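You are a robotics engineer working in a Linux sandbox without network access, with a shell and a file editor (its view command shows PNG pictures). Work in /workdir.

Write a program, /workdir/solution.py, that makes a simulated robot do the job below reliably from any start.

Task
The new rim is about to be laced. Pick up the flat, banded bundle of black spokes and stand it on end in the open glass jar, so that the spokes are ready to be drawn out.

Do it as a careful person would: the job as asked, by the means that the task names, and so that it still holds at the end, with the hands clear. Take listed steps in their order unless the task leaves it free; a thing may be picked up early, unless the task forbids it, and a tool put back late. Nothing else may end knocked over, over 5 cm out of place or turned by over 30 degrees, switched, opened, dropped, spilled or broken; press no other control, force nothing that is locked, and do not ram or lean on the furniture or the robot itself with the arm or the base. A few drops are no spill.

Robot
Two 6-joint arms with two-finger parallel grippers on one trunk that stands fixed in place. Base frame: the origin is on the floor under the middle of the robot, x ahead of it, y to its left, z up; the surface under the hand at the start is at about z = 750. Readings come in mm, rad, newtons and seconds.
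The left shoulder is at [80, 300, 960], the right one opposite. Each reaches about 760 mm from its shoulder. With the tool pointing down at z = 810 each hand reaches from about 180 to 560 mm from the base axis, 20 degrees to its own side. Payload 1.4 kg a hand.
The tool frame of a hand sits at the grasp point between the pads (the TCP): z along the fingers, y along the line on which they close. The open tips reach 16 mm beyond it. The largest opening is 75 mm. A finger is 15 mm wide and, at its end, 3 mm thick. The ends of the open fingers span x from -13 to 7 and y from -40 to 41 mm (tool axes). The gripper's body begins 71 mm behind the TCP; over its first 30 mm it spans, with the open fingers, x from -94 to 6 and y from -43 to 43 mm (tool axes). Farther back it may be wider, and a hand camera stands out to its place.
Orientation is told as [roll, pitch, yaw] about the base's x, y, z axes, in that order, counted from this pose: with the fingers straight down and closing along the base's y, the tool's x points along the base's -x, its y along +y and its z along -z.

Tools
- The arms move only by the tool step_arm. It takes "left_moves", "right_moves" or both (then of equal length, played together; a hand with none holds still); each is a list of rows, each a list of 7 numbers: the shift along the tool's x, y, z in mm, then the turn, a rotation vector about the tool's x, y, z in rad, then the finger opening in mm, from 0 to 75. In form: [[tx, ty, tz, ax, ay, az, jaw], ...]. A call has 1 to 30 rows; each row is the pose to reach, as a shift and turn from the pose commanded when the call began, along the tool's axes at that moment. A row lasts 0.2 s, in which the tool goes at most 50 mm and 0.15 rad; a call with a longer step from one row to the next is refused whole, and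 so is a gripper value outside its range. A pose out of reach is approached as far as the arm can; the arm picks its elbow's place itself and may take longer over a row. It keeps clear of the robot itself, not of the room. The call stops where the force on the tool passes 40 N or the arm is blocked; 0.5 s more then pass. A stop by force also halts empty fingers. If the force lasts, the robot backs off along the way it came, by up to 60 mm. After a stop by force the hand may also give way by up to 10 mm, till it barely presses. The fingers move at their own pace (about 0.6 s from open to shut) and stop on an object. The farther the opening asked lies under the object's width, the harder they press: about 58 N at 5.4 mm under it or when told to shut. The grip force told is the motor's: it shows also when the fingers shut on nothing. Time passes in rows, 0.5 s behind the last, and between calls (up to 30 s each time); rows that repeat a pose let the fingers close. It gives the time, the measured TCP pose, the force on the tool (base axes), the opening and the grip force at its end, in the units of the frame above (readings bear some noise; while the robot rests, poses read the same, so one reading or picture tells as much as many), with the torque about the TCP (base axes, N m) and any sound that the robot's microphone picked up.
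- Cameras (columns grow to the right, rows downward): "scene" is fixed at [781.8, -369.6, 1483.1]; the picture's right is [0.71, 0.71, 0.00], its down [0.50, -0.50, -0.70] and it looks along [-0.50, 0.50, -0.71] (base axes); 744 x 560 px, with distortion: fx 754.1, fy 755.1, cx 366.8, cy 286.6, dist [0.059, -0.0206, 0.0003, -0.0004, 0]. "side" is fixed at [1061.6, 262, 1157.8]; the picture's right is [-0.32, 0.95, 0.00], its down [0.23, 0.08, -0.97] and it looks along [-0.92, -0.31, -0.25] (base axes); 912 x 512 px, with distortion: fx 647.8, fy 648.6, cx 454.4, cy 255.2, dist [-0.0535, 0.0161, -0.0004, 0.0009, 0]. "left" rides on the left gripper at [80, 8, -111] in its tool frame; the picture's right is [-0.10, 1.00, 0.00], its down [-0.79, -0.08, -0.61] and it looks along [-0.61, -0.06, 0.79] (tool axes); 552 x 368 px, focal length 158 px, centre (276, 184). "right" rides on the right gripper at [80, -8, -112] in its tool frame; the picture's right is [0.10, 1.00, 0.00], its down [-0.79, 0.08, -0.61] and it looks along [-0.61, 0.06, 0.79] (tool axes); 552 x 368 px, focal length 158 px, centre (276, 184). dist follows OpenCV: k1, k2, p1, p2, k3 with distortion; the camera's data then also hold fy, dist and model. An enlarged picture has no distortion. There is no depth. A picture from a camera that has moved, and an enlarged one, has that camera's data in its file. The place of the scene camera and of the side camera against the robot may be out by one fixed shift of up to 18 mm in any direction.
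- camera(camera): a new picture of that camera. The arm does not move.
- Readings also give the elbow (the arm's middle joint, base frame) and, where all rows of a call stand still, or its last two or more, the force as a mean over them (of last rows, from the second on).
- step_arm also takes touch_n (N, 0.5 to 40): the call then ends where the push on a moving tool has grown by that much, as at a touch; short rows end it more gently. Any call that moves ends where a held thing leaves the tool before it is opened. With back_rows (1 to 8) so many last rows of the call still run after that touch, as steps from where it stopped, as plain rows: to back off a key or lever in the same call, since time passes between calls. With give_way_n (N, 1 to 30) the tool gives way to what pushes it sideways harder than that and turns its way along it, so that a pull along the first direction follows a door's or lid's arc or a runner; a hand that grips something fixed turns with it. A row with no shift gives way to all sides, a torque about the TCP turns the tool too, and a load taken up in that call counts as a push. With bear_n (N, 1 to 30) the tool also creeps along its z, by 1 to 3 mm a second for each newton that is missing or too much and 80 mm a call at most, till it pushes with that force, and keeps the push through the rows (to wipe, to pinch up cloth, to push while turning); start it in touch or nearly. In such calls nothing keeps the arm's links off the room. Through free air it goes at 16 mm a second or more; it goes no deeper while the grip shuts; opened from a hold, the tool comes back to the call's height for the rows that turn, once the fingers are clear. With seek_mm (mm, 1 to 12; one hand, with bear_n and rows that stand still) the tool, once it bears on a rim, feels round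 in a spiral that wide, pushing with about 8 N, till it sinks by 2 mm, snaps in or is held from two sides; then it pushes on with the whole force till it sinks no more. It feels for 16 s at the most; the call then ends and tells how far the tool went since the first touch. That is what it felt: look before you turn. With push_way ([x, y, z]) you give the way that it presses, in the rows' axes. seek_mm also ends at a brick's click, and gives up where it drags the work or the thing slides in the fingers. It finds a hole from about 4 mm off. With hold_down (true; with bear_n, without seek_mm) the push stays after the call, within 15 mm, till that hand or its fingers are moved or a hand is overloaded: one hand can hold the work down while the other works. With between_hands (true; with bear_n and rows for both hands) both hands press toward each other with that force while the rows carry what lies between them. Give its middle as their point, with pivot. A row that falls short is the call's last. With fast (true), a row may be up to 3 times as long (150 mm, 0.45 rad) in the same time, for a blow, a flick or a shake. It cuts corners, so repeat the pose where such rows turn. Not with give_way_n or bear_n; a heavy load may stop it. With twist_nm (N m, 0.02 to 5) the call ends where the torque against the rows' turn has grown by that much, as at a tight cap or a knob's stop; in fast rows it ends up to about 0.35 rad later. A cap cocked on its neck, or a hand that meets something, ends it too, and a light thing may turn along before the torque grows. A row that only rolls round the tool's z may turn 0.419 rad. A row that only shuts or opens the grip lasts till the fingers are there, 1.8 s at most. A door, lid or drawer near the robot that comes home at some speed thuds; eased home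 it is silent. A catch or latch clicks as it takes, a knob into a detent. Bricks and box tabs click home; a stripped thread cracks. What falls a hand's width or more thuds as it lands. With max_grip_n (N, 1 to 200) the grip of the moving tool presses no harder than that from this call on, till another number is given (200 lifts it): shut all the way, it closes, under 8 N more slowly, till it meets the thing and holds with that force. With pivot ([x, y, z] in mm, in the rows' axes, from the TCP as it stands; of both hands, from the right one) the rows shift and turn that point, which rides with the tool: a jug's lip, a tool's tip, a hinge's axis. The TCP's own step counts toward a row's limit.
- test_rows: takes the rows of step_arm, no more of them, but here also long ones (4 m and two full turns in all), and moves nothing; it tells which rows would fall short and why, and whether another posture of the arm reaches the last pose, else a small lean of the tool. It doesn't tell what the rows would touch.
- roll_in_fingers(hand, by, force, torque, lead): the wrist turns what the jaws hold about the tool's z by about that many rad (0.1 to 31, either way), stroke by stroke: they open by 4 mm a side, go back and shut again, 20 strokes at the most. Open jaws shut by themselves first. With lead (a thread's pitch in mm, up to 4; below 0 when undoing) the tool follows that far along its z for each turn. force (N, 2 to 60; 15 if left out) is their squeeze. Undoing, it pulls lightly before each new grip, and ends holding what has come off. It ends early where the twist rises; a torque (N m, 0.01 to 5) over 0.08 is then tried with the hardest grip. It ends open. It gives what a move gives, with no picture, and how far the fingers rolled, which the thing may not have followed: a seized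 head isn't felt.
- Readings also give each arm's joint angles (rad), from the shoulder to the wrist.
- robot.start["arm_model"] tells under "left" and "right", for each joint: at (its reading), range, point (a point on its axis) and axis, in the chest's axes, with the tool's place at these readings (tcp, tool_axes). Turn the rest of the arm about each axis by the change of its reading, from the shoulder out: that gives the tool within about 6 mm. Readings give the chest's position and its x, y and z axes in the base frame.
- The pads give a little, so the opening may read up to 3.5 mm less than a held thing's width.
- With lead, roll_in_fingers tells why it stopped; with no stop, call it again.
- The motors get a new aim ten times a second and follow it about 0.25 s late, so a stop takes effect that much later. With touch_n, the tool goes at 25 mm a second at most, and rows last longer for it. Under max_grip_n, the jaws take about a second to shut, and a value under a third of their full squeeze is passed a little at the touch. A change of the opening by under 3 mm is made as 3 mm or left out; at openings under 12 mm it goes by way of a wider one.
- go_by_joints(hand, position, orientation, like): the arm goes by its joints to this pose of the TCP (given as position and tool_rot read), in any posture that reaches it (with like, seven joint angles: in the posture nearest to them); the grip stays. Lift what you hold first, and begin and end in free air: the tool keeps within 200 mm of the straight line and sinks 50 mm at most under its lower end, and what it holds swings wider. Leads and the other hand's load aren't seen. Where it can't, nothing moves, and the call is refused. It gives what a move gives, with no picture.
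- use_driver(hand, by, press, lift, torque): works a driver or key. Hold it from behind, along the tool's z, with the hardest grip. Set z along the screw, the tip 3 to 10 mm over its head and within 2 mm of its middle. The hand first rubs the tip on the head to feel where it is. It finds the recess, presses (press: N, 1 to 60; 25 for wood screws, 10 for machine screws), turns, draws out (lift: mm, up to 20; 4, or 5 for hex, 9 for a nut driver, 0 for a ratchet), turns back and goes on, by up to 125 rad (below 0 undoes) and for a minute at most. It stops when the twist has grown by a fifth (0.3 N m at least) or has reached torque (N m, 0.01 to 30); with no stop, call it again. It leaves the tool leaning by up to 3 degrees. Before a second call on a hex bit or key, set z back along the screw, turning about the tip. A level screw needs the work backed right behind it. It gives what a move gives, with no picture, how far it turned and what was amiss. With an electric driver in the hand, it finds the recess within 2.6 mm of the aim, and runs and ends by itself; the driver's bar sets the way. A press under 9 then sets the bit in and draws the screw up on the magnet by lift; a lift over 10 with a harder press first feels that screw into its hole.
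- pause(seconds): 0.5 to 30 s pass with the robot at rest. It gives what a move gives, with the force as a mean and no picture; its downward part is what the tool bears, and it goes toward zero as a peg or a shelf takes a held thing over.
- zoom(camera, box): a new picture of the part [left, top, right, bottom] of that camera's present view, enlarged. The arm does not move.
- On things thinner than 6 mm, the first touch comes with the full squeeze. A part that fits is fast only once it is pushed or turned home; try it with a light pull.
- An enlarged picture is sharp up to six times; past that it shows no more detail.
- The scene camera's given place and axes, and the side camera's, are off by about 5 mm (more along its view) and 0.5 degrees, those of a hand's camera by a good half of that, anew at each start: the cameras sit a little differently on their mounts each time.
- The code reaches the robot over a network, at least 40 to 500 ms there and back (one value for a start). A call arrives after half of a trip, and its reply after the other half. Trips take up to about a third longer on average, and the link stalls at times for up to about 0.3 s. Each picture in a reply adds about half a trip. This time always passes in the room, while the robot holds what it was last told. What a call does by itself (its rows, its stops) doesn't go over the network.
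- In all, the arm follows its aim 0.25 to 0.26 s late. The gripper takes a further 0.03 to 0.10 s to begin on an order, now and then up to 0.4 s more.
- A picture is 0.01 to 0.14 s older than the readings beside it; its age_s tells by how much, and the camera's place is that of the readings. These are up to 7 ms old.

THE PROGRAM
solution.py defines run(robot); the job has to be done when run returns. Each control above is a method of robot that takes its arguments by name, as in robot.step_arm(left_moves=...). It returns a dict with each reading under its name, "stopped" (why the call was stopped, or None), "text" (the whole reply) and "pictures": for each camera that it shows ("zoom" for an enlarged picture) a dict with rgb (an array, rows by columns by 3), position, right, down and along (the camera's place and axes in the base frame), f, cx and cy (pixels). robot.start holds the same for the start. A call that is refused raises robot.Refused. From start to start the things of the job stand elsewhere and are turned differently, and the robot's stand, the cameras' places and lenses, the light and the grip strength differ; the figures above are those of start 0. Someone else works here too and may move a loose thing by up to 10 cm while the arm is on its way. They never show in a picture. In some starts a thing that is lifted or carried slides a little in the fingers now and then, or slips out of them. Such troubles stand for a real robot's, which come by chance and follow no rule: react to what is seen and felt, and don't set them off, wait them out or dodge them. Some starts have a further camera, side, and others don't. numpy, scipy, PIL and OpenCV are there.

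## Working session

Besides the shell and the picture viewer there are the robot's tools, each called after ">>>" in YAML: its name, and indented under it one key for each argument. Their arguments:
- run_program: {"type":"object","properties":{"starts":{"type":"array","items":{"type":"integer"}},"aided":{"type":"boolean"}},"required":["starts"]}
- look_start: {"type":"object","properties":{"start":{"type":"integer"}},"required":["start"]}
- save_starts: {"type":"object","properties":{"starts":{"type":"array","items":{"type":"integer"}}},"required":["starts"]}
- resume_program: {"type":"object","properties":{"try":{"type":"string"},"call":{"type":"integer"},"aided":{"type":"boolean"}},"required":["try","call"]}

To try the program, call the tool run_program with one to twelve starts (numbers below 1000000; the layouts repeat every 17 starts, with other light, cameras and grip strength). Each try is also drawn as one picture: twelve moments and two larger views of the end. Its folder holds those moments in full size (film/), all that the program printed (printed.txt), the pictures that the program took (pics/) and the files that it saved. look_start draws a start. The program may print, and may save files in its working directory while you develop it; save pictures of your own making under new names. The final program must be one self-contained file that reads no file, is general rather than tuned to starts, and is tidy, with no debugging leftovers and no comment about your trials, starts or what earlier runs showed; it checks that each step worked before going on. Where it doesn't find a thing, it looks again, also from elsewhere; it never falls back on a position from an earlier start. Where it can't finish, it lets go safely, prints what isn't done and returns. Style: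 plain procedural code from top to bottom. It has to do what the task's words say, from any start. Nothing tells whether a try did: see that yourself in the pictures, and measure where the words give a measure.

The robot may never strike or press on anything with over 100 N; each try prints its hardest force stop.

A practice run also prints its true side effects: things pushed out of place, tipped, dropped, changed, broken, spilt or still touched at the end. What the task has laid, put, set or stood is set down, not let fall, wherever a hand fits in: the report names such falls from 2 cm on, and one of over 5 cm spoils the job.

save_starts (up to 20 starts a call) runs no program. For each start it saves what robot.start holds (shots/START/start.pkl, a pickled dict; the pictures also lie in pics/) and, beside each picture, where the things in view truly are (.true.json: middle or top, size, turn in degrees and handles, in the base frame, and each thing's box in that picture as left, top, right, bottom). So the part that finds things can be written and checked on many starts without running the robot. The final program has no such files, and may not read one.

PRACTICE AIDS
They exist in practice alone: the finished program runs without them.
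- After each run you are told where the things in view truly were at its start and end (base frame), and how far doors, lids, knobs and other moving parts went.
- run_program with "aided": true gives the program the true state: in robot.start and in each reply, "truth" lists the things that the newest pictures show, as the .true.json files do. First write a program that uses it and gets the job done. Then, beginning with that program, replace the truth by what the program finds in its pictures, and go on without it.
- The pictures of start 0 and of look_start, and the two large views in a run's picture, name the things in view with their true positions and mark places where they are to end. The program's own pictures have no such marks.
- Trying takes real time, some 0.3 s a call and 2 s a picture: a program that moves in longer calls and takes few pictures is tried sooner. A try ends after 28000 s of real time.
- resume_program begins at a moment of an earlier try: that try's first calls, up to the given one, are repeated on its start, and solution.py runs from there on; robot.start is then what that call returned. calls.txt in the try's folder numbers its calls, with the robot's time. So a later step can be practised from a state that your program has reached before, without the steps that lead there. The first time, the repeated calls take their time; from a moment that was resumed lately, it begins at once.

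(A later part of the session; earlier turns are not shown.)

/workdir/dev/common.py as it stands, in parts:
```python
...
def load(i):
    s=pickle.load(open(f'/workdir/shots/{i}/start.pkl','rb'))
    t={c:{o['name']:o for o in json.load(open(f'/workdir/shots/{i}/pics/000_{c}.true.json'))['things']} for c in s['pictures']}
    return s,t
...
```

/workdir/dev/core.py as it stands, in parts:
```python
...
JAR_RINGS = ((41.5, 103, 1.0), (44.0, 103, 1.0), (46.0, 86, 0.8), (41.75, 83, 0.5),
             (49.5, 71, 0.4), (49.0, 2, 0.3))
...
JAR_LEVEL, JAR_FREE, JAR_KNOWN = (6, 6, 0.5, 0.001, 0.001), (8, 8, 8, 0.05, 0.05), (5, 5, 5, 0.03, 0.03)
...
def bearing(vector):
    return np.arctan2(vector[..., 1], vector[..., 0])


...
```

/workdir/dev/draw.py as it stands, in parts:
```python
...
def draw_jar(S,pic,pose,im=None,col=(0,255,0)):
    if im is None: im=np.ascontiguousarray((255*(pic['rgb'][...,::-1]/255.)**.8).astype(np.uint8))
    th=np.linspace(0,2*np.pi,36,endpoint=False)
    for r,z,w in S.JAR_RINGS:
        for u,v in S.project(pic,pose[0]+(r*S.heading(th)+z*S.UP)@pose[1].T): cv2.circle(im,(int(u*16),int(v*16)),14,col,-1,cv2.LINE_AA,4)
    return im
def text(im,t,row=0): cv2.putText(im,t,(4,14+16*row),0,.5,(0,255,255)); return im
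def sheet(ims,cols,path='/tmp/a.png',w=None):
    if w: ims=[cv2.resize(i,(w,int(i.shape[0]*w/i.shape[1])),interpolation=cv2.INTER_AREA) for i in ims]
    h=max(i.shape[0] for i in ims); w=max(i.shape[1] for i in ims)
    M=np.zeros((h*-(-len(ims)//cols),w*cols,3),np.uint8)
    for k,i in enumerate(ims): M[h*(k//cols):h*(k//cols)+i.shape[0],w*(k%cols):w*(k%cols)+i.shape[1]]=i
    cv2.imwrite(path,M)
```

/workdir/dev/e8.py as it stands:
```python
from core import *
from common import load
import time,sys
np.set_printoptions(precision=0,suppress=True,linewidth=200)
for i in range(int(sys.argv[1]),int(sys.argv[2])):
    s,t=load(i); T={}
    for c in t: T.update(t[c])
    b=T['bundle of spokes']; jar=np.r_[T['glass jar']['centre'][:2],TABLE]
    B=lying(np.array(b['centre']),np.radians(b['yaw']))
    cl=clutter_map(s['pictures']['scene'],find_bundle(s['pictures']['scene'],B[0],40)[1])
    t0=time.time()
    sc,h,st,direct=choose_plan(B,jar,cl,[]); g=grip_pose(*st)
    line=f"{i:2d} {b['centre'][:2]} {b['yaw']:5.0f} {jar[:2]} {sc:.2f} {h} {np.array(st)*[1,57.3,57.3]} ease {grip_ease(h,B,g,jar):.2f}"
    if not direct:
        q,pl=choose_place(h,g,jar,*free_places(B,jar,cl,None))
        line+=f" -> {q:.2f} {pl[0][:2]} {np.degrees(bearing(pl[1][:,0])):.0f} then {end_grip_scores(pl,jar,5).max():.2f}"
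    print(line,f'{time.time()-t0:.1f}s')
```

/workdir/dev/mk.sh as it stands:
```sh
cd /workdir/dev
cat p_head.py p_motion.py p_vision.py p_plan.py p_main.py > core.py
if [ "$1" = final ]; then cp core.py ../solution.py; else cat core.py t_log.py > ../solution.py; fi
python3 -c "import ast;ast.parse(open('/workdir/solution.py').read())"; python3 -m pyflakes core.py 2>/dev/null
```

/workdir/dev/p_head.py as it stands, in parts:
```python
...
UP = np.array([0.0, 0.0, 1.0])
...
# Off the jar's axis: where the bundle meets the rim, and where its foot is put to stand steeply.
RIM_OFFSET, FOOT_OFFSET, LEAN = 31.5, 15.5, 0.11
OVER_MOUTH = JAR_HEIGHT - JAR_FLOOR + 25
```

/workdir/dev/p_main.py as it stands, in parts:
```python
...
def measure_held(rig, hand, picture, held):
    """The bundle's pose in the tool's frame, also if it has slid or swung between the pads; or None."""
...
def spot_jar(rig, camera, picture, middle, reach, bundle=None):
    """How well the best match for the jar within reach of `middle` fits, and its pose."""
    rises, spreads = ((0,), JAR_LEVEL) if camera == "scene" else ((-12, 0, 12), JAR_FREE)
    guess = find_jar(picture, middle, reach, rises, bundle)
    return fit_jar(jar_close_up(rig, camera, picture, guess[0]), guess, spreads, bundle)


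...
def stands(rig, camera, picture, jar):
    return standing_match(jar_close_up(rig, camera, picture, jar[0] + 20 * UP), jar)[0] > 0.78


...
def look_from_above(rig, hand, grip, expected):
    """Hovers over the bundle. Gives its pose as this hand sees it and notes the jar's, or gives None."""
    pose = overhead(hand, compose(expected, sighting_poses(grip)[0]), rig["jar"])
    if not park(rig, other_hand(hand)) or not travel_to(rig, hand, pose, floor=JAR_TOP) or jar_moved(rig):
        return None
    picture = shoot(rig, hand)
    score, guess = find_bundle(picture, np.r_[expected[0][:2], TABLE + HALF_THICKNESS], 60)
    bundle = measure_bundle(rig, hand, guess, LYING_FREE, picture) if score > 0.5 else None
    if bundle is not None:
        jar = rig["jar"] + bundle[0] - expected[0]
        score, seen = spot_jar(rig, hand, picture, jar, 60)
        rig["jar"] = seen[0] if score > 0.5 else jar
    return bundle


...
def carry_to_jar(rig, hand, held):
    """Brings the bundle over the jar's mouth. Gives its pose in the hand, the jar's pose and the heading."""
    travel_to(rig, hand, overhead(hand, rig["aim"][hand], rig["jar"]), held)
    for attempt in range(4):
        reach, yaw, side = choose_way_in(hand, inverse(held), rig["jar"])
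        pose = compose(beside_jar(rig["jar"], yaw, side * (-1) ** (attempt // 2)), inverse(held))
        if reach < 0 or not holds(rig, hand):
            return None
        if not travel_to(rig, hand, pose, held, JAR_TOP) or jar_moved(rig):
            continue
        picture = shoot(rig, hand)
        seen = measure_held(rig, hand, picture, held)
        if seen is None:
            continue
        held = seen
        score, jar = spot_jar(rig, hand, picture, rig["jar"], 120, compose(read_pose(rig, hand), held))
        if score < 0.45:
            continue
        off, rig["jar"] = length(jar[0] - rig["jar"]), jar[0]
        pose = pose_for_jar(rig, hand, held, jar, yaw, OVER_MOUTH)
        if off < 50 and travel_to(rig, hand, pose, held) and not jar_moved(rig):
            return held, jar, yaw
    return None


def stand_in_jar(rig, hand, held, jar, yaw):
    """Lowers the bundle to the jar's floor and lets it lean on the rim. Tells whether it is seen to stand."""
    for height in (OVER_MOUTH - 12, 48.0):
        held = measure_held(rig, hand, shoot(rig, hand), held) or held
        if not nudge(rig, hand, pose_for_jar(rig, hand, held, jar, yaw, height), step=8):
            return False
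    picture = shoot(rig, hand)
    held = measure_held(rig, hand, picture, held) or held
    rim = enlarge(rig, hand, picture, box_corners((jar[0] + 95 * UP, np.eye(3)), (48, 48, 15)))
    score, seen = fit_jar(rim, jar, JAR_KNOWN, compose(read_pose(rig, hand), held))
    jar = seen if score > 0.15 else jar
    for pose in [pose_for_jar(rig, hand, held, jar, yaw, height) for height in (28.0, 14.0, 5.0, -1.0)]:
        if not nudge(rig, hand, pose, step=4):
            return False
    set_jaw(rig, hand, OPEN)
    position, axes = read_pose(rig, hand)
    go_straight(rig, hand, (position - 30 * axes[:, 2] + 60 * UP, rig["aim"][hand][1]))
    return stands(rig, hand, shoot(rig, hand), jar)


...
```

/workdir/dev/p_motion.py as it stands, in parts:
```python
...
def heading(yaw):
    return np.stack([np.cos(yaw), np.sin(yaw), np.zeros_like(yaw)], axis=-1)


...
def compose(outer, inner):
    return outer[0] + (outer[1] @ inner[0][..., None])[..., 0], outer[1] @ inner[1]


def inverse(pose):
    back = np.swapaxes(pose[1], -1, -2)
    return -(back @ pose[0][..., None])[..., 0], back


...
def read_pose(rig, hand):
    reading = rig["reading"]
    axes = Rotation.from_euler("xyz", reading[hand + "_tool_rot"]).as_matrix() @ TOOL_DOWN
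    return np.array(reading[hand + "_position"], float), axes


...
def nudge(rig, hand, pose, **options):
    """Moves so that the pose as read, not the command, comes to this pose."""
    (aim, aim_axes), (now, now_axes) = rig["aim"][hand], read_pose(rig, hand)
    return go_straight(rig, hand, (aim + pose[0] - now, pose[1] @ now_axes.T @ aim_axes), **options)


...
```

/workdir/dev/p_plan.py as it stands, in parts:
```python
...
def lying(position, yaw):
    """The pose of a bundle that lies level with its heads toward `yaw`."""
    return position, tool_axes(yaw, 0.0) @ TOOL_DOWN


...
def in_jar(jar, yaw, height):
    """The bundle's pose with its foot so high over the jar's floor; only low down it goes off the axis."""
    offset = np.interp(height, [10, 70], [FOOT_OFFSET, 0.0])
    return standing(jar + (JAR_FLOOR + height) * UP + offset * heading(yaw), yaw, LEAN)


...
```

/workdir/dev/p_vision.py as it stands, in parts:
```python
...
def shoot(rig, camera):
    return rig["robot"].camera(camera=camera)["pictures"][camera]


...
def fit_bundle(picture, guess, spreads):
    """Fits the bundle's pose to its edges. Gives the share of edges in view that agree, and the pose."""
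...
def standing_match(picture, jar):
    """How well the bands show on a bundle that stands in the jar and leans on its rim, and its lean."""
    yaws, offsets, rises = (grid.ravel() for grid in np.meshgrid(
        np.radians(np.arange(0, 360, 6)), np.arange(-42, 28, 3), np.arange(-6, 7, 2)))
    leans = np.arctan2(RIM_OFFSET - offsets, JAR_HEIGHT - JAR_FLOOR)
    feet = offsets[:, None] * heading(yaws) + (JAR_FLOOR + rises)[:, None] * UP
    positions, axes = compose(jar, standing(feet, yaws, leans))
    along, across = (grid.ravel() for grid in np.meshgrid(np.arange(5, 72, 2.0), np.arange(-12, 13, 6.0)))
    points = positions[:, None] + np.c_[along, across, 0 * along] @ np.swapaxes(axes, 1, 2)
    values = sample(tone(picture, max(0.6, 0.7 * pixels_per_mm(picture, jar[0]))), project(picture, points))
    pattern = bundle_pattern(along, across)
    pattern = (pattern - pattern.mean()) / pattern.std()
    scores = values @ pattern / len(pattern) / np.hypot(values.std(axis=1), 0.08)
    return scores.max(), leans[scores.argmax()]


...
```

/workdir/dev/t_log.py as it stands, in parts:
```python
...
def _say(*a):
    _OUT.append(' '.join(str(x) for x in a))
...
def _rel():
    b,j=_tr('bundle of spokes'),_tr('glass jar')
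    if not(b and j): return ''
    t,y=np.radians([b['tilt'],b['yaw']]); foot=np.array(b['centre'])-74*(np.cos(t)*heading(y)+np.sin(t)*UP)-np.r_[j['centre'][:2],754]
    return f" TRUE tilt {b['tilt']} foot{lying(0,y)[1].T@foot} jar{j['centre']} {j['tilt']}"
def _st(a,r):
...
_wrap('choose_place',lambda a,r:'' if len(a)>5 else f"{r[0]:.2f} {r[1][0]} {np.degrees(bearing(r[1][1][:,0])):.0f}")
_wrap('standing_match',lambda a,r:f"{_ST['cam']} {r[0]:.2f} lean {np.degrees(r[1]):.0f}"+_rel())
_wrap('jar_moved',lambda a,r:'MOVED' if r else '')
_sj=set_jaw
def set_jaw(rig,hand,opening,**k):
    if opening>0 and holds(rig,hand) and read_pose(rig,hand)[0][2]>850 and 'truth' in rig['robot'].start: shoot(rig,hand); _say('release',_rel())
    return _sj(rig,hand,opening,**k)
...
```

```bash
cd /workdir/dev; python3 - <<'EOF'
s=open('p_head.py').read()
s=s.replace('JAR_FLOOR + 25','JAR_FLOOR + 35').replace('31.5, 15.5, 0.11','31.5, 18.0, 0.105')
open('p_head.py','w').write(s)
s=open('p_vision.py').read()
s=s.replace("leans on its rim, and its lean.","leans on its rim.").replace('''    scores = values @ pattern / len(pattern) / np.hypot(values.std(axis=1), 0.08)
    return scores.max(), leans[scores.argmax()]
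''','''    return np.max(values @ pattern / len(pattern) / np.hypot(values.std(axis=1), 0.08))
''')
open('p_vision.py','w').write(s)
s=open('p_plan.py').read()
s=s.replace('np.interp(height, [10, 70], [FOOT_OFFSET, 0.0])','np.interp(height, [0, 40, 100], [FOOT_OFFSET, FOOT_OFFSET - 6, 0.0])')
open('p_plan.py','w').write(s)
s=open('p_main.py').read()
s=s.replace("jar)[0] > 0.78","jar) > 0.68").replace("spot_jar(rig, hand, picture, jar, 60)","spot_jar(rig, hand, picture, jar, 120)")
s=s.replace('''        pose = pose_for_jar(rig, hand, held, jar, yaw, OVER_MOUTH)
''','''        sag = rig["aim"][hand][0][2] - read_pose(rig, hand)[0][2]
        pose = pose_for_jar(rig, hand, held, jar, yaw, OVER_MOUTH + max(sag, 0))
''')
s=s.replace('''    for height in (OVER_MOUTH - 12, 48.0):
        held = measure_held(rig, hand, shoot(rig, hand), held) or held
        if not nudge''','''    held = measure_held(rig, hand, shoot(rig, hand), held) or held
    for height in (115.0, 85.0, 60.0, 42.0):
        if not nudge''')
s=s.replace('''    for pose in [pose_for_jar(rig, hand, held, jar, yaw, height) for height in (28.0, 14.0, 5.0, -1.0)]:
        if not nudge(rig, hand, pose, step=4):
''','''    for height in (30.0, 19.0, 10.0, 4.0, -1.0):
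        if not nudge(rig, hand, pose_for_jar(rig, hand, held, jar, yaw, height), step=4):
''')
open('p_main.py','w').write(s)
s=open('t_log.py').read()
s=s.replace('''{r[0]:.2f} lean {np.degrees(r[1]):.0f}"''','''{r:.2f}"''')
s=s.replace('''_sj=set_jaw
''','''_pj=pose_for_jar
def pose_for_jar(rig,hand,held,jar,yaw,height):
    _ST['pj']=(rig,hand,held,jar,yaw)
    if height==30: _say('inside',_bel(),_rel())
    return _pj(rig,hand,held,jar,yaw,height)
def _bel():
    rig,hand,held,jar,yaw=_ST['pj']; p,a=compose(inverse(jar),compose(read_pose(rig,hand),held)); A=lying(0,yaw)[1]
    f=A.T@(p-74*a[:,0]-4*UP); l=np.degrees(A.T@a[:,0])
    return 'BELIEF foot %.1f %.1f %.1f lean %.1f %.1f rim %.1f'%(*f,*l[:2],f[0]+(99-f[2])*np.radians(l[0]))
_sj=set_jaw
''').replace("_say('release',_rel())","_say('release',_bel(),_rel())")
s=s.replace('''    return f" TRUE tilt {b['tilt']} foot{lying(0,y)[1].T@foot} jar{j['centre']} {j['tilt']}"''','''    A=lying(0,_ST['pj'][4] if 'pj' in _ST else y)[1]; f=A.T@foot; l=np.degrees(A.T@(np.cos(t)*heading(y)))
    return ' TRUE foot %.1f %.1f %.1f lean %.1f %.1f rim %.1f'%(*f,*l[:2],f[0]+(99-f[2])*np.radians(l[0]))+f" jartilt {j['tilt']}"''')
open('t_log.py','w').write(s)
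EOF
sh mk.sh; python3 e8.py 0 17 | cut -c1-110
cat > sum.sh <<'EOF'
cd /workdir/runs
for d in $@; do for f in ${d}_*/log.txt; do echo "== $f"; grep -E 'choose_plan|inside|release|standing_match (left|right)|MOVED|FAILED|STOP|SOUND|touch_down False|^fit_bundle.* q0.[0-5]' $f | cut -c1-170; done; done
EOF
```

```text
 0 [442.0, 21.0]    80 [537.   8.] 0.27 left [ 52.   0. -11.] ease 0.27 0.8s
 1 [515.0, -112.0]   -55 [475. 109.] 0.88 right [-55.   0.   0.] ease 1.48 -> 0.99 [ 495. -112.] -69 then 1.64
 2 [455.0, -70.0]   119 [600.  50.] 1.00 right [ 52.   0. -11.] ease 1.90 0.0s
 3 [348.0, -106.0]   -99 [421.  85.] 0.89 right [-28. 180.  10.] ease 1.39 -> 0.99 [ 348. -106.] -70 then 2.48
 4 [502.0, -139.0]    81 [550. 100.] 0.87 right [-55.   0.   0.] ease 2.45 -> 0.98 [ 482. -159.] 110 then 1.99
 5 [418.0, -110.0]    89 [600. 100.] 1.00 right [ 52.   0. -11.] ease 1.48 0.0s
 6 [455.0, -132.0]  -175 [550.  50.] 0.83 right [-55. 180.  10.] ease 1.80 -> 0.99 [ 455. -132.] 128 then 2.18
 7 [460.0, -37.0]  -117 [537. 199.] 0.81 right [-28. 180.  20.] ease 2.59 -> 0.98 [460.   3.] -146 then 1.63 0
 8 [414.0, 17.0]   112 [573.  92.] 0.88 right [-55.   0.   0.] ease 2.20 -> 0.99 [414.  17.] 141 then 1.63 0.9
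 9 [445.0, -123.0]   120 [529.  44.] 1.00 right [ 52.   0. -11.] ease 1.59 0.0s
10 [547.0, -9.0]    -5 [530. 130.] 0.12 left [-28.   0.  20.] ease 0.62 -> 0.28 [407. 111.] -77 then 1.05 1.6s
11 [459.0, -83.0]  -163 [607.  -6.] 0.93 right [  0. 180.  10.] ease 1.11 -> 0.98 [459. -83.] -77 then 2.04 1.
12 [550.0, -127.0]    55 [470. 165.] 0.81 right [-55.   0.  10.] ease 1.99 -> 0.97 [ 510. -147.] 112 then 1.67
13 [403.0, -68.0]    43 [550. 100.] 0.88 right [-55.   0.   0.] ease 3.39 -> 0.98 [403. -68.] 115 then 2.09 1.
14 [453.0, -64.0]    32 [650. 100.] 0.84 right [-55.   0.   0.] ease 2.78 -> 0.95 [433.  36.] 75 then 1.61 1.5
15 [530.0, -50.0]    70 [650.  50.] 0.78 right [-28.   0.  20.] ease 1.90 -> 0.94 [430.  50.] 70 then 1.80 1.6
16 [476.0, -77.0]   -96 [481. 170.] 0.89 right [-28. 180.  10.] ease 1.55 -> 1.00 [476. -77.] -82 then 1.61 1.
```

>>> run_program:
  starts: [19,20,21,23,24,25]
  aided: true

```text
start 19: the program ran to its end; ended at 97 s after 56 calls; force stops 0; side effects: none; picture: runs/015_start19/film.png
truly, at the start (base frame, mm): bundle of spokes middle [455.0, -70.0, 752.0], turned 119.0 degrees; glass jar middle [600.0, 50.0, 801.0], turned -90.0 degrees; spoke nipple middle [658.0, 324.0, 870.0], turned 27.0 degrees; spoke nipple middle [663.0, 290.0, 876.0], turned 37.0 degrees; spoke nipple middle [661.0, 359.0, 863.0], turned 42.0 degrees; spanner middle [635.0, -350.0, 754.0], turned -78.0 degrees; spoke nipple middle [675.0, 256.0, 878.0], turned 32.0 degrees; spoke nipple middle [694.0, 226.0, 878.0], turned 31.0 degrees; spoke 3 anticlockwise of the valve hole middle [721.0, 308.0, 842.0], turned to -0.0 degrees (shut 0.0, open 25.0); spoke 5 anticlockwise of the valve hole middle [724.0, 292.0, 842.0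], turned to 0.0 degrees (shut 0.0, open 25.0); spoke 4 anticlockwise of the valve hole middle [728.0, 318.0, 867.0], turned to -0.0 degrees (shut 0.0, open 25.0); spoke 2 anticlockwise of the valve hole middle [727.0, 333.0, 862.0], turned to -0.0 degrees (shut 0.0, open 25.0); spoke nipple middle [718.0, 200.0, 875.0], turned 34.0 degrees; spoke 1 anticlockwise of the valve hole middle [733.0, 369.0, 825.0], turned to -0.0 degrees (shut 0.0, open 25.0); spoke 6 anticlockwise of the valve hole middle [756.0, 259.0, 867.0], turned to -0.0 degrees (shut 0.0, open 25.0); spoke 27 anticlockwise of the valve hole middle [743.0, 382.0, 822.0], turned to -0.0 degrees (shut 0.0, open 25.0)
truly, at the end (base frame, mm): bundle of spokes middle [597.0, 48.0, 815.0], turned -150.0 degrees; glass jar middle [601.0, 50.0, 801.0], turned -91.0 degrees; spoke nipple middle [661.0, 359.0, 863.0], turned 42.0 degrees; spoke nipple middle [658.0, 324.0, 870.0], turned 27.0 degrees; spanner middle [635.0, -350.0, 754.0], turned -78.0 degrees; spoke nipple middle [663.0, 290.0, 876.0], turned 37.0 degrees; spoke nipple middle [675.0, 256.0, 878.0], turned 32.0 degrees; spoke 2 anticlockwise of the valve hole middle [727.0, 333.0, 862.0], turned to -0.0 degrees (shut 0.0, open 25.0); spoke nipple middle [694.0, 226.0, 878.0], turned 31.0 degrees; spoke 4 anticlockwise of the valve hole middle [728.0, 318.0, 867.0], turned to -0.0 degrees (shut 0.0, open 25.0); spoke 3 anticlockwise of the valve hole middle [721.0, 308.0, 842.0], turned to -0.0 degrees (shut 0.0, open 25.0); spoke 5 anticlockwise of the valve hole middle [724.0, 292.0, 842.0], turned to 0.0 degrees (shut 0.0, open 25.0); spoke nipple middle [718.0, 200.0, 875.0], turned 34.0 degrees; spoke 6 anticlockwise of the valve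 hole middle [756.0, 259.0, 867.0], turned to -0.0 degrees (shut 0.0, open 25.0)
truly, parts that move: spoke 3 anticlockwise of the valve hole turns from 0 (shut) to 25 (open) degrees: -0 at the start, -0 to -0 on the way, -0 at the end; spoke 5 anticlockwise of the valve hole turns from 0 (shut) to 25 (open) degrees: 0 at the start, 0 to 0 on the way, 0 at the end; spoke 4 anticlockwise of the valve hole turns from 0 (shut) to 25 (open) degrees: -0 at the start, -0 to -0 on the way, -0 at the end; spoke 2 anticlockwise of the valve hole turns from 0 (shut) to 25 (open) degrees: -0 at the start, -0 to -0 on the way, -0 at the end; spoke 1 anticlockwise of the valve hole turns from 0 (shut) to 25 (open) degrees: -0 at the start, -0 to -0 on the way, -0 at the end; spoke 6 anticlockwise of the valve hole turns from 0 (shut) to 25 (open) degrees: -0 at the start, -0 to -0 on the way, -0 at the end; spoke 27 anticlockwise of the valve hole turns from 0 (shut) to 25 (open) degrees: -0 at the start, -0 to -0 on the way, -0 at the end; kitchen scale tare button slides from 0 (shut) to 2 (open) mm: -0 at the start, -0 to -0 on the way, -0 at the end
The bundle stands in the jar.

start 20: the program ran to its end; ended at 146 s after 84 calls; force stops 0; side effects: none; picture: runs/015_start20/film.png
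truly, at the start (base frame, mm): bundle of spokes middle [348.0, -106.0, 752.0], turned -99.0 degrees; glass jar middle [421.0, 85.0, 801.0], turned 133.0 degrees; spoke nipple middle [608.0, 324.0, 870.0], turned 27.0 degrees; spoke nipple middle [613.0, 290.0, 876.0], turned 37.0 degrees; spoke nipple middle [611.0, 359.0, 863.0], turned 42.0 degrees; spoke nipple middle [625.0, 256.0, 878.0], turned 32.0 degrees; spanner middle [585.0, -350.0, 754.0], turned -78.0 degrees; spoke nipple middle [622.0, 392.0, 853.0], turned 23.0 degrees; spoke nipple middle [644.0, 226.0, 878.0], turned 31.0 degrees; spoke nipple middle [639.0, 421.0, 843.0], turned 46.0 degrees; spoke 3 anticlockwise of the valve hole middle [671.0, 308.0, 842.0], turned to -0.0 degrees (shut 0.0, open 25.0); spoke 5 anticlockwise of the valve hole middle [674.0, 292.0, 842.0], turned to 0.0 degrees (shut 0.0, open 25.0); spoke 4 anticlockwise of the valve hole middle [678.0, 318.0, 867.0], turned to -0.0 degrees (shut 0.0, open 25.0); spoke 2 anticlockwise of the valve hole middle [677.0, 333.0, 862.0], turned to -0.0 degrees (shut 0.0, open 25.0); spoke nipple middle [668.0, 200.0, 875.0], turned 34.0 degrees; spoke 1 anticlockwise of the valve hole middle [683.0, 369.0, 825.0], turned to -0.0 degrees (shut 0.0, open 25.0)
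truly, at the end (base frame, mm): bundle of spokes middle [444.0, 104.0, 828.0], turned 45.0 degrees; glass jar middle [421.0, 85.0, 801.0], turned 133.0 degrees; spoke nipple middle [611.0, 359.0, 863.0], turned 42.0 degrees; spoke nipple middle [608.0, 324.0, 870.0], turned 27.0 degrees; spoke nipple middle [622.0, 392.0, 853.0], turned 23.0 degrees; spoke nipple middle [613.0, 290.0, 876.0], turned 37.0 degrees; spanner middle [585.0, -350.0, 754.0], turned -78.0 degrees; spoke nipple middle [639.0, 421.0, 843.0], turned 46.0 degrees; spoke nipple middle [625.0, 256.0, 878.0], turned 32.0 degrees; spoke nipple middle [662.0, 445.0, 831.0], turned 22.0 degrees; spoke 2 anticlockwise of the valve hole middle [677.0, 333.0, 862.0], turned to -0.0 degrees (shut 0.0, open 25.0); spoke 4 anticlockwise of the valve hole middle [678.0, 318.0, 867.0], turned to -0.0 degrees (shut 0.0, open 25.0); spoke 3 anticlockwise of the valve hole middle [671.0, 308.0, 842.0], turned to -0.0 degrees (shut 0.0, open 25.0); spoke 1 anticlockwise of the valve hole middle [683.0, 369.0, 825.0], turned to -0.0 degrees (shut 0.0, open 25.0); spoke nipple middle [644.0, 226.0, 878.0], turned 31.0 degrees; spoke 5 anticlockwise of the valve hole middle [674.0, 292.0, 842.0], turned to 0.0 degrees (shut 0.0, open 25.0)
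truly, parts that move: spoke 3 anticlockwise of the valve hole turns from 0 (shut) to 25 (open) degrees: -0 at the start, -0 to -0 on the way, -0 at the end; spoke 5 anticlockwise of the valve hole turns from 0 (shut) to 25 (open) degrees: 0 at the start, 0 to 0 on the way, 0 at the end; spoke 4 anticlockwise of the valve hole turns from 0 (shut) to 25 (open) degrees: -0 at the start, -0 to -0 on the way, -0 at the end; spoke 2 anticlockwise of the valve hole turns from 0 (shut) to 25 (open) degrees: -0 at the start, -0 to -0 on the way, -0 at the end; spoke 1 anticlockwise of the valve hole turns from 0 (shut) to 25 (open) degrees: -0 at the start, -0 to -0 on the way, -0 at the end; kitchen scale tare button slides from 0 (shut) to 2 (open) mm: -0 at the start, -0 to -0 on the way, -0 at the end; spoke 27 anticlockwise of the valve hole turns from 0 (shut) to 25 (open) degrees: -0 at the start, -0 to -0 on the way, -0 at the end; spoke 6 anticlockwise of the valve hole turns from 0 (shut) to 25 (open) degrees: -0 at the start, -0 to -0 on the way, -0 at the end
The bundle stands in the jar.

start 21: the program ran to its end; ended at 141 s after 87 calls; force stops 0; side effects: none; picture: runs/015_start21/film.png
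truly, at the start (base frame, mm): bundle of spokes middle [502.0, -139.0, 752.0], turned 81.0 degrees; glass jar middle [550.0, 100.0, 801.0], turned -90.0 degrees; spoke nipple middle [608.0, 374.0, 870.0], turned 27.0 degrees; spoke nipple middle [625.0, 306.0, 878.0], turned 32.0 degrees; spanner middle [585.0, -300.0, 754.0], turned -78.0 degrees; spoke nipple middle [611.0, 409.0, 863.0], turned 42.0 degrees; spoke nipple middle [644.0, 276.0, 878.0], turned 31.0 degrees; spoke nipple middle [622.0, 442.0, 853.0], turned 23.0 degrees; spoke 3 anticlockwise of the valve hole middle [671.0, 358.0, 842.0], turned to -0.0 degrees (shut 0.0, open 25.0); spoke 5 anticlockwise of the valve hole middle [674.0, 342.0, 842.0], turned to 0.0 degrees (shut 0.0, open 25.0); spoke 4 anticlockwise of the valve hole middle [678.0, 368.0, 867.0], turned to -0.0 degrees (shut 0.0, open 25.0); spoke 2 anticlockwise of the valve hole middle [677.0, 383.0, 862.0], turned to -0.0 degrees (shut 0.0, open 25.0); spoke nipple middle [639.0, 471.0, 843.0], turned 46.0 degrees; spoke 6 anticlockwise of the valve hole middle [706.0, 309.0, 867.0], turned to -0.0 degrees (shut 0.0, open 25.0); spoke nipple middle [698.0, 231.0, 870.0], turned 22.0 degrees; spoke 1 anticlockwise of the valve hole middle [683.0, 419.0, 825.0], turned to -0.0 degrees (shut 0.0, open 25.0)
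truly, at the end (base frame, mm): bundle of spokes middle [572.0, 118.0, 828.0], turned 40.0 degrees; glass jar middle [550.0, 100.0, 801.0], turned -90.0 degrees; spoke nipple middle [608.0, 374.0, 870.0], turned 27.0 degrees; spoke nipple middle [611.0, 409.0, 863.0], turned 42.0 degrees; spoke nipple middle [622.0, 442.0, 853.0], turned 23.0 degrees; spoke nipple middle [625.0, 306.0, 878.0], turned 32.0 degrees; spoke nipple middle [639.0, 471.0, 843.0], turned 46.0 degrees; spanner middle [585.0, -300.0, 754.0], turned -78.0 degrees; spoke nipple middle [644.0, 276.0, 878.0], turned 31.0 degrees; kitchen scale tare button middle [594.0, -575.0, 769.0], slid to -0.0 (shut 0.0, open 2.0); spoke nipple middle [662.0, 495.0, 831.0], turned 22.0 degrees; spoke 2 anticlockwise of the valve hole middle [677.0, 383.0, 862.0], turned to -0.0 degrees (shut 0.0, open 25.0); spoke 3 anticlockwise of the valve hole middle [671.0, 358.0, 842.0], turned to -0.0 degrees (shut 0.0, open 25.0); spoke 4 anticlockwise of the valve hole middle [678.0, 368.0, 867.0], turned to -0.0 degrees (shut 0.0, open 25.0); spoke 5 anticlockwise of the valve hole middle [674.0, 342.0, 842.0], turned to 0.0 degrees (shut 0.0, open 25.0); spoke 1 anticlockwise of the valve hole middle [683.0, 419.0, 825.0], turned to -0.0 degrees (shut 0.0, open 25.0)
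truly, parts that move: spoke 3 anticlockwise of the valve hole turns from 0 (shut) to 25 (open) degrees: -0 at the start, -0 to -0 on the way, -0 at the end; spoke 5 anticlockwise of the valve hole turns from 0 (shut) to 25 (open) degrees: 0 at the start, 0 to 0 on the way, 0 at the end; spoke 4 anticlockwise of the valve hole turns from 0 (shut) to 25 (open) degrees: -0 at the start, -0 to -0 on the way, -0 at the end; spoke 2 anticlockwise of the valve hole turns from 0 (shut) to 25 (open) degrees: -0 at the start, -0 to -0 on the way, -0 at the end; spoke 6 anticlockwise of the valve hole turns from 0 (shut) to 25 (open) degrees: -0 at the start, -0 to -0 on the way, -0 at the end; spoke 1 anticlockwise of the valve hole turns from 0 (shut) to 25 (open) degrees: -0 at the start, -0 to -0 on the way, -0 at the end; kitchen scale tare button slides from 0 (shut) to 2 (open) mm: -0 at the start, -0 to -0 on the way, -0 at the end; spoke 8 anticlockwise of the valve hole turns from 0 (shut) to 25 (open) degrees: 0 at the start, 0 to 0 on the way, 0 at the end
The bundle stands in the jar.

start 23: the program ran to its end; ended at 159 s after 86 calls; force stops 0; side effects: none; picture: runs/015_start23/film.png
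truly, at the start (base frame, mm): bundle of spokes middle [455.0, -132.0, 752.0], turned -175.0 degrees; glass jar middle [550.0, 50.0, 801.0], turned -90.0 degrees; spoke nipple middle [608.0, 324.0, 870.0], turned 27.0 degrees; spoke nipple middle [613.0, 290.0, 876.0], turned 37.0 degrees; spoke nipple middle [611.0, 359.0, 863.0], turned 42.0 degrees; spoke nipple middle [625.0, 256.0, 878.0], turned 32.0 degrees; spanner middle [585.0, -350.0, 754.0], turned -78.0 degrees; spoke nipple middle [622.0, 392.0, 853.0], turned 23.0 degrees; spoke nipple middle [644.0, 226.0, 878.0], turned 31.0 degrees; spoke nipple middle [639.0, 421.0, 843.0], turned 46.0 degrees; spoke 3 anticlockwise of the valve hole middle [671.0, 308.0, 842.0], turned to -0.0 degrees (shut 0.0, open 25.0); spoke 5 anticlockwise of the valve hole middle [674.0, 292.0, 842.0], turned to 0.0 degrees (shut 0.0, open 25.0); spoke 4 anticlockwise of the valve hole middle [678.0, 318.0, 867.0], turned to -0.0 degrees (shut 0.0, open 25.0); spoke 2 anticlockwise of the valve hole middle [677.0, 333.0, 862.0], turned to -0.0 degrees (shut 0.0, open 25.0); spoke nipple middle [668.0, 200.0, 875.0], turned 34.0 degrees; spoke 1 anticlockwise of the valve hole middle [683.0, 369.0, 825.0], turned to -0.0 degrees (shut 0.0, open 25.0)
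truly, at the end (base frame, mm): bundle of spokes middle [576.0, 64.0, 828.0], turned 32.0 degrees; glass jar middle [550.0, 50.0, 801.0], turned -90.0 degrees; spoke nipple middle [611.0, 359.0, 863.0], turned 42.0 degrees; spoke nipple middle [608.0, 324.0, 870.0], turned 27.0 degrees; spoke nipple middle [622.0, 392.0, 853.0], turned 23.0 degrees; spanner middle [585.0, -350.0, 754.0], turned -78.0 degrees; spoke nipple middle [613.0, 290.0, 876.0], turned 37.0 degrees; spoke nipple middle [639.0, 421.0, 843.0], turned 46.0 degrees; spoke nipple middle [625.0, 256.0, 878.0], turned 32.0 degrees; spoke nipple middle [662.0, 445.0, 831.0], turned 22.0 degrees; spoke 2 anticlockwise of the valve hole middle [677.0, 333.0, 862.0], turned to -0.0 degrees (shut 0.0, open 25.0); spoke 4 anticlockwise of the valve hole middle [678.0, 318.0, 867.0], turned to -0.0 degrees (shut 0.0, open 25.0); spoke 3 anticlockwise of the valve hole middle [671.0, 308.0, 842.0], turned to -0.0 degrees (shut 0.0, open 25.0); spoke 1 anticlockwise of the valve hole middle [683.0, 369.0, 825.0], turned to -0.0 degrees (shut 0.0, open 25.0); spoke nipple middle [644.0, 226.0, 878.0], turned 31.0 degrees; spoke 5 anticlockwise of the valve hole middle [674.0, 292.0, 842.0], turned to 0.0 degrees (shut 0.0, open 25.0)
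truly, parts that move: spoke 3 anticlockwise of the valve hole turns from 0 (shut) to 25 (open) degrees: -0 at the start, -0 to -0 on the way, -0 at the end; spoke 5 anticlockwise of the valve hole turns from 0 (shut) to 25 (open) degrees: 0 at the start, 0 to 0 on the way, 0 at the end; spoke 4 anticlockwise of the valve hole turns from 0 (shut) to 25 (open) degrees: -0 at the start, -0 to -0 on the way, -0 at the end; spoke 2 anticlockwise of the valve hole turns from 0 (shut) to 25 (open) degrees: -0 at the start, -0 to -0 on the way, -0 at the end; spoke 1 anticlockwise of the valve hole turns from 0 (shut) to 25 (open) degrees: -0 at the start, -0 to -0 on the way, -0 at the end; kitchen scale tare button slides from 0 (shut) to 2 (open) mm: -0 at the start, -0 to -0 on the way, -0 at the end; spoke 6 anticlockwise of the valve hole turns from 0 (shut) to 25 (open) degrees: -0 at the start, -0 to -0 on the way, -0 at the end; spoke 8 anticlockwise of the valve hole turns from 0 (shut) to 25 (open) degrees: 0 at the start, 0 to 0 on the way, 0 at the end
The bundle stands in the jar.

start 24: the program ran to its end; ended at 140 s after 84 calls; force stops 0; side effects: none; picture: runs/015_start24/film.png
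truly, at the start (base frame, mm): bundle of spokes middle [460.0, -37.0, 752.0], turned -117.0 degrees; glass jar middle [537.0, 199.0, 801.0], turned 97.0 degrees; spanner middle [685.0, -250.0, 754.0], turned -78.0 degrees; spoke nipple middle [744.0, 326.0, 878.0], turned 31.0 degrees; spoke nipple middle [768.0, 300.0, 875.0], turned 34.0 degrees; spoke 5 anticlockwise of the valve hole middle [774.0, 392.0, 842.0], turned to 0.0 degrees (shut 0.0, open 25.0); spoke 3 anticlockwise of the valve hole middle [771.0, 408.0, 842.0], turned to -0.0 degrees (shut 0.0, open 25.0); spoke 4 anticlockwise of the valve hole middle [778.0, 418.0, 867.0], turned to -0.0 degrees (shut 0.0, open 25.0); spoke 2 anticlockwise of the valve hole middle [777.0, 433.0, 862.0], turned to -0.0 degrees (shut 0.0, open 25.0); spoke 6 anticlockwise of the valve hole middle [806.0, 359.0, 867.0], turned to -0.0 degrees (shut 0.0, open 25.0); spoke 7 anticlockwise of the valve hole middle [815.0, 342.0, 842.0], turned to 0.0 degrees (shut 0.0, open 25.0); spoke 1 anticlockwise of the valve hole middle [783.0, 469.0, 825.0], turned to -0.0 degrees (shut 0.0, open 25.0); spoke 8 anticlockwise of the valve hole middle [818.0, 349.0, 868.0], turned to 0.0 degrees (shut 0.0, open 25.0); axle nut middle [790.0, -185.0, 754.0], turned -90.0 degrees; spoke 9 anticlockwise of the valve hole middle [828.0, 335.0, 836.0], turned to 0.0 degrees (shut 0.0, open 25.0); kitchen scale middle [780.0, -470.0, 759.0], turned -90.0 degrees
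truly, at the end (base frame, mm): bundle of spokes middle [565.0, 194.0, 828.0], turned -11.0 degrees; glass jar middle [537.0, 199.0, 801.0], turned 97.0 degrees; spanner middle [685.0, -250.0, 754.0], turned -78.0 degrees; spoke nipple middle [744.0, 326.0, 878.0], turned 31.0 degrees; spoke 3 anticlockwise of the valve hole middle [771.0, 408.0, 842.0], turned to -0.0 degrees (shut 0.0, open 25.0); spoke 2 anticlockwise of the valve hole middle [777.0, 433.0, 862.0], turned to -0.0 degrees (shut 0.0, open 25.0); spoke 4 anticlockwise of the valve hole middle [778.0, 418.0, 867.0], turned to -0.0 degrees (shut 0.0, open 25.0); spoke 5 anticlockwise of the valve hole middle [774.0, 392.0, 842.0], turned to 0.0 degrees (shut 0.0, open 25.0)
truly, parts that move: spoke 5 anticlockwise of the valve hole turns from 0 (shut) to 25 (open) degrees: 0 at the start, 0 to 0 on the way, 0 at the end; spoke 3 anticlockwise of the valve hole turns from 0 (shut) to 25 (open) degrees: -0 at the start, -0 to -0 on the way, -0 at the end; spoke 4 anticlockwise of the valve hole turns from 0 (shut) to 25 (open) degrees: -0 at the start, -0 to -0 on the way, -0 at the end; spoke 2 anticlockwise of the valve hole turns from 0 (shut) to 25 (open) degrees: -0 at the start, -0 to -0 on the way, -0 at the end; spoke 6 anticlockwise of the valve hole turns from 0 (shut) to 25 (open) degrees: -0 at the start, -0 to -0 on the way, -0 at the end; spoke 7 anticlockwise of the valve hole turns from 0 (shut) to 25 (open) degrees: 0 at the start, 0 to 0 on the way, 0 at the end; spoke 1 anticlockwise of the valve hole turns from 0 (shut) to 25 (open) degrees: -0 at the start, -0 to -0 on the way, -0 at the end; spoke 8 anticlockwise of the valve hole turns from 0 (shut) to 25 (open) degrees: 0 at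 the start, 0 to 0 on the way, 0 at the end
The bundle stands in the jar.

start 25: the program ran to its end; ended at 146 s after 87 calls; force stops 0; side effects: none; picture: runs/015_start25/film.png
truly, at the start (base frame, mm): bundle of spokes middle [414.0, 17.0, 752.0], turned 112.0 degrees; glass jar middle [573.0, 92.0, 801.0], turned -92.0 degrees; spanner middle [635.0, -250.0, 754.0], turned -78.0 degrees; spoke nipple middle [658.0, 424.0, 870.0], turned 27.0 degrees; spoke nipple middle [661.0, 459.0, 863.0], turned 42.0 degrees; spoke nipple middle [672.0, 492.0, 853.0], turned 23.0 degrees; spoke 5 anticlockwise of the valve hole middle [724.0, 392.0, 842.0], turned to 0.0 degrees (shut 0.0, open 25.0); spoke 3 anticlockwise of the valve hole middle [721.0, 408.0, 842.0], turned to -0.0 degrees (shut 0.0, open 25.0); spoke 4 anticlockwise of the valve hole middle [728.0, 418.0, 867.0], turned to -0.0 degrees (shut 0.0, open 25.0); spoke 2 anticlockwise of the valve hole middle [727.0, 433.0, 862.0], turned to -0.0 degrees (shut 0.0, open 25.0); spoke 6 anticlockwise of the valve hole middle [756.0, 359.0, 867.0], turned to -0.0 degrees (shut 0.0, open 25.0); spoke 7 anticlockwise of the valve hole middle [765.0, 342.0, 842.0], turned to 0.0 degrees (shut 0.0, open 25.0); spoke 8 anticlockwise of the valve hole middle [768.0, 349.0, 868.0], turned to 0.0 degrees (shut 0.0, open 25.0); spoke 1 anticlockwise of the valve hole middle [733.0, 469.0, 825.0], turned to -0.0 degrees (shut 0.0, open 25.0); spoke 9 anticlockwise of the valve hole middle [778.0, 335.0, 836.0], turned to 0.0 degrees (shut 0.0, open 25.0); axle nut middle [740.0, -185.0, 754.0], turned -90.0 degrees
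truly, at the end (base frame, mm): bundle of spokes middle [597.0, 108.0, 828.0], turned 32.0 degrees; glass jar middle [573.0, 92.0, 801.0], turned -93.0 degrees; spoke nipple middle [658.0, 424.0, 870.0], turned 27.0 degrees; spoke nipple middle [661.0, 459.0, 863.0], turned 42.0 degrees; spoke nipple middle [672.0, 492.0, 853.0], turned 23.0 degrees; spanner middle [635.0, -250.0, 754.0], turned -78.0 degrees; spoke 3 anticlockwise of the valve hole middle [721.0, 408.0, 842.0], turned to -0.0 degrees (shut 0.0, open 25.0); spoke 4 anticlockwise of the valve hole middle [728.0, 418.0, 867.0], turned to -0.0 degrees (shut 0.0, open 25.0); spoke 2 anticlockwise of the valve hole middle [727.0, 433.0, 862.0], turned to -0.0 degrees (shut 0.0, open 25.0); spoke 5 anticlockwise of the valve hole middle [724.0, 392.0, 842.0], turned to 0.0 degrees (shut 0.0, open 25.0); spoke 1 anticlockwise of the valve hole middle [733.0, 469.0, 825.0], turned to -0.0 degrees (shut 0.0, open 25.0); spoke 27 anticlockwise of the valve hole middle [743.0, 482.0, 822.0], turned to -0.0 degrees (shut 0.0, open 25.0); spoke 6 anticlockwise of the valve hole middle [756.0, 359.0, 867.0], turned to -0.0 degrees (shut 0.0, open 25.0); kitchen scale middle [730.0, -470.0, 759.0], turned -90.0 degrees; spoke 28 anticlockwise of the valve hole middle [753.0, 490.0, 846.0], turned to -0.0 degrees (shut 0.0, open 25.0); spoke 8 anticlockwise of the valve hole middle [768.0, 349.0, 868.0], turned to 0.0 degrees (shut 0.0, open 25.0)
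truly, parts that move: spoke 5 anticlockwise of the valve hole turns from 0 (shut) to 25 (open) degrees: 0 at the start, 0 to 0 on the way, 0 at the end; spoke 3 anticlockwise of the valve hole turns from 0 (shut) to 25 (open) degrees: -0 at the start, -0 to -0 on the way, -0 at the end; spoke 4 anticlockwise of the valve hole turns from 0 (shut) to 25 (open) degrees: -0 at the start, -0 to -0 on the way, -0 at the end; spoke 2 anticlockwise of the valve hole turns from 0 (shut) to 25 (open) degrees: -0 at the start, -0 to -0 on the way, -0 at the end; spoke 6 anticlockwise of the valve hole turns from 0 (shut) to 25 (open) degrees: -0 at the start, -0 to -0 on the way, -0 at the end; spoke 7 anticlockwise of the valve hole turns from 0 (shut) to 25 (open) degrees: 0 at the start, 0 to 0 on the way, 0 at the end; spoke 8 anticlockwise of the valve hole turns from 0 (shut) to 25 (open) degrees: 0 at the start, 0 to 0 on the way, 0 at the end; spoke 1 anticlockwise of the valve hole turns from 0 (shut) to 25 (open) degrees: -0 at the start, -0 to -0 on the way, -0 at the end
The bundle stands in the jar.
```

```bash
cd /workdir/dev; sh sum.sh 015; grep -h 'fit_jar \(left\|right\)' ../runs/015_start19/log.txt
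```

```text
== 015_start19/log.txt
choose_plan 1.00 right [ 52.   0. -11.] direct True at[444. -55. 752.] yaw 120
inside BELIEF foot 13.3 -0.0 33.0 lean 6.8 -0.4 rim 21.2  TRUE foot 18.5 1.3 32.4 lean 6.0 -0.5 rim 25.4 jartilt 0
release BELIEF foot 17.9 -1.4 1.2 lean 6.0 0.1 rim 28.1  TRUE foot 22.7 -0.8 0.4 lean 6.0 -0.0 rim 33.0 jartilt 1
standing_match right 0.63 TRUE foot -46.2 12.8 1.1 lean 32.5 -8.8 rim 9.3 jartilt 0
== 015_start20/log.txt
choose_plan 0.89 right [-28. 180.  10.] direct False at[353. -96. 752.] yaw -100
choose_plan 1.00 right [ 52.   0. -11.] direct True at[357. -99. 752.] yaw -68
inside BELIEF foot 20.5 5.3 44.5 lean 6.4 -0.6 rim 26.6  TRUE foot 24.0 4.7 44.2 lean 4.0 -0.5 rim 27.8 jartilt 0
release BELIEF foot 18.6 0.9 0.8 lean 5.8 0.1 rim 28.5  TRUE foot 24.4 -3.9 0.2 lean 4.0 0.2 rim 31.3 jartilt 0
standing_match right 0.93 TRUE foot 24.4 -3.5 0.2 lean 4.0 -0.1 rim 31.3 jartilt 0
== 015_start21/log.txt
choose_plan 0.88 right [-55.   0.   0.] direct False at[ 485. -139.  752.] yaw 84
choose_plan 1.00 right [ 52.   0. -11.] direct True at[ 469. -136.  752.] yaw 108
inside BELIEF foot 11.4 3.9 36.0 lean 6.9 -0.6 rim 19.0  TRUE foot 11.2 4.5 36.4 lean 6.0 -0.7 rim 17.7 jartilt 0
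release BELIEF foot 18.5 -0.1 0.1 lean 5.6 0.0 rim 28.3  TRUE foot 18.4 -0.0 0.3 lean 5.0 -0.0 rim 27.0 jartilt 0
standing_match right 0.90 TRUE foot 18.1 -0.4 0.7 lean 8.0 -0.0 rim 31.8 jartilt 0
== 015_start23/log.txt
choose_plan 0.83 right [-55. 180.  10.] direct False at[ 462. -117.  752.] yaw -176
choose_plan 1.00 right [ 52.   0. -11.] direct True at[ 471. -119.  752.] yaw 128
inside BELIEF foot 15.9 1.5 47.9 lean 6.2 -1.0 rim 21.5  TRUE foot 15.0 1.4 48.3 lean 4.9 -0.7 rim 19.4 jartilt 0
release BELIEF foot 19.4 -0.6 2.4 lean 5.8 -0.0 rim 29.2  TRUE foot 20.5 -4.3 2.2 lean 4.0 0.3 rim 27.2 jartilt 0
standing_match right 0.91 TRUE foot 19.0 -3.3 0.7 lean 8.0 -0.6 rim 32.6 jartilt 0
== 015_start24/log.txt
choose_plan 0.80 right [-28. 180.  20.] direct False at[453. -28. 752.] yaw -116
choose_plan 1.00 left [ 52.   0. -11.] direct True at[432.  53. 752.] yaw -116
inside BELIEF foot 8.7 0.3 43.8 lean 7.2 0.2 rim 15.6  TRUE foot 10.8 0.4 45.3 lean 5.0 0.2 rim 15.5 jartilt 0
release BELIEF foot 16.8 -0.2 -1.2 lean 6.1 -0.1 rim 27.4  TRUE foot 18.4 -0.0 0.2 lean 4.0 -0.1 rim 25.3 jartilt 0
standing_match left 0.93 TRUE foot 19.4 0.8 0.6 lean 7.0 0.1 rim 31.4 jartilt 0
== 015_start25/log.txt
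choose_plan 0.88 right [-55.   0.   0.] direct False at[402.  14. 752.] yaw 112
choose_plan 1.00 right [ 52.   0. -11.] direct True at[398.  15. 752.] yaw 140
inside BELIEF foot 14.2 -1.5 46.2 lean 5.1 -0.0 rim 19.0  TRUE foot 13.6 -2.0 46.2 lean 4.0 0.2 rim 17.3 jartilt 0
release BELIEF foot 23.1 -0.3 4.9 lean 5.0 0.1 rim 31.3  TRUE foot 20.0 -2.0 3.2 lean 4.0 0.2 rim 26.7 jartilt 0
standing_match right 0.90 TRUE foot 17.3 -0.8 0.9 lean 8.9 -0.9 rim 32.5 jartilt 0
fit_jar right q0.79 at[606.  64. 767.] d[ 6.  8. -3.] tilt[ 2. -2.] err[ 6. 14. 17.]
fit_jar right q0.74 at[603.  68. 767.] d[ 5.  7. -0.] tilt[ 3. -2.] err[ 3. 18. 17.]
fit_jar right q0.26 at[598.  64. 767.] d[-5. -4.  0.] tilt[ 4. -3.] err[-2. 14. 17.]
```

```bash
cd /workdir/dev; cat > e19.py <<'EOF'
import core as S
from core import *
import pickle,sys,glob,draw
np.set_printoptions(precision=1,suppress=True,linewidth=200,sign=' ')
f=lambda v:' '.join('%5.1f'%x for x in v)
def cases(pats):
    for d in sorted(sum((glob.glob(f'/workdir/runs/{p}_*') for p in pats),[])):
        L=pickle.load(open(f'{d}/log.pkl','rb'))
        for e in L:
            if e['k']=='fit_jar' and tuple(e['args'][2])==JAR_KNOWN: yield d.split('/')[-1],e
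def err(e,pose):
    bp=e['args'][3]; T={o['name'][:4]:o for o in e['truth']}
    p,a=compose(inverse(pose),bp); A=lying(0,bearing(e['tool'][e['cam']][1][:,2]))[1]
    t,y=np.radians([T['bund']['tilt'],T['bund']['yaw']]); tax=np.cos(t)*heading(y)+np.sin(t)*UP
    tr=np.array(T['bund']['centre'])-np.r_[T['glas']['centre'][:2],750]
    u=(103-tr[2])
    return np.r_[A.T@(p+u*a[:,0]-tr-u*tax),np.degrees(A.T@(a[:,0]-tax))[:2]], tr[2]-78
if __name__=='__main__':
    ims=[]
    for d,e in cases(['013','015']):
        print(d,'%.2f'%e['res'][0],f(err(e,e['res'][1])[0]))
        if d[-2:] in('19','20','10','18'):
            S.JAR_RINGS=JAR_RINGS[:3]; ims.append(draw.text(draw.draw_jar(S,e['args'][0],e['res'][1]),d))
    draw.sheet(ims,2,w=780)
EOF
python3 e19.py
```

```text
013_start10 0.20   2.9   0.9  -0.5   1.7   0.7
013_start15 0.31   2.0  -0.7  -1.1   3.1   0.7
013_start17 0.27   0.7  -0.4   0.9   1.8   0.4
013_start18 0.31  -0.8  -1.5   1.0  -0.2  -0.4
015_start19 0.26  -4.1  -1.2   0.5   0.8   0.1
015_start20 0.29  -1.2   0.4   0.1   2.5   0.0
015_start21 0.32   1.4  -0.5  -0.5   1.0   0.0
015_start23 0.31   2.1  -0.1  -0.5   1.3  -0.3
015_start24 0.27  -0.1  -0.1  -1.7   2.2  -0.1
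015_start25 0.32   1.7   0.4  -0.0   1.2  -0.2
```

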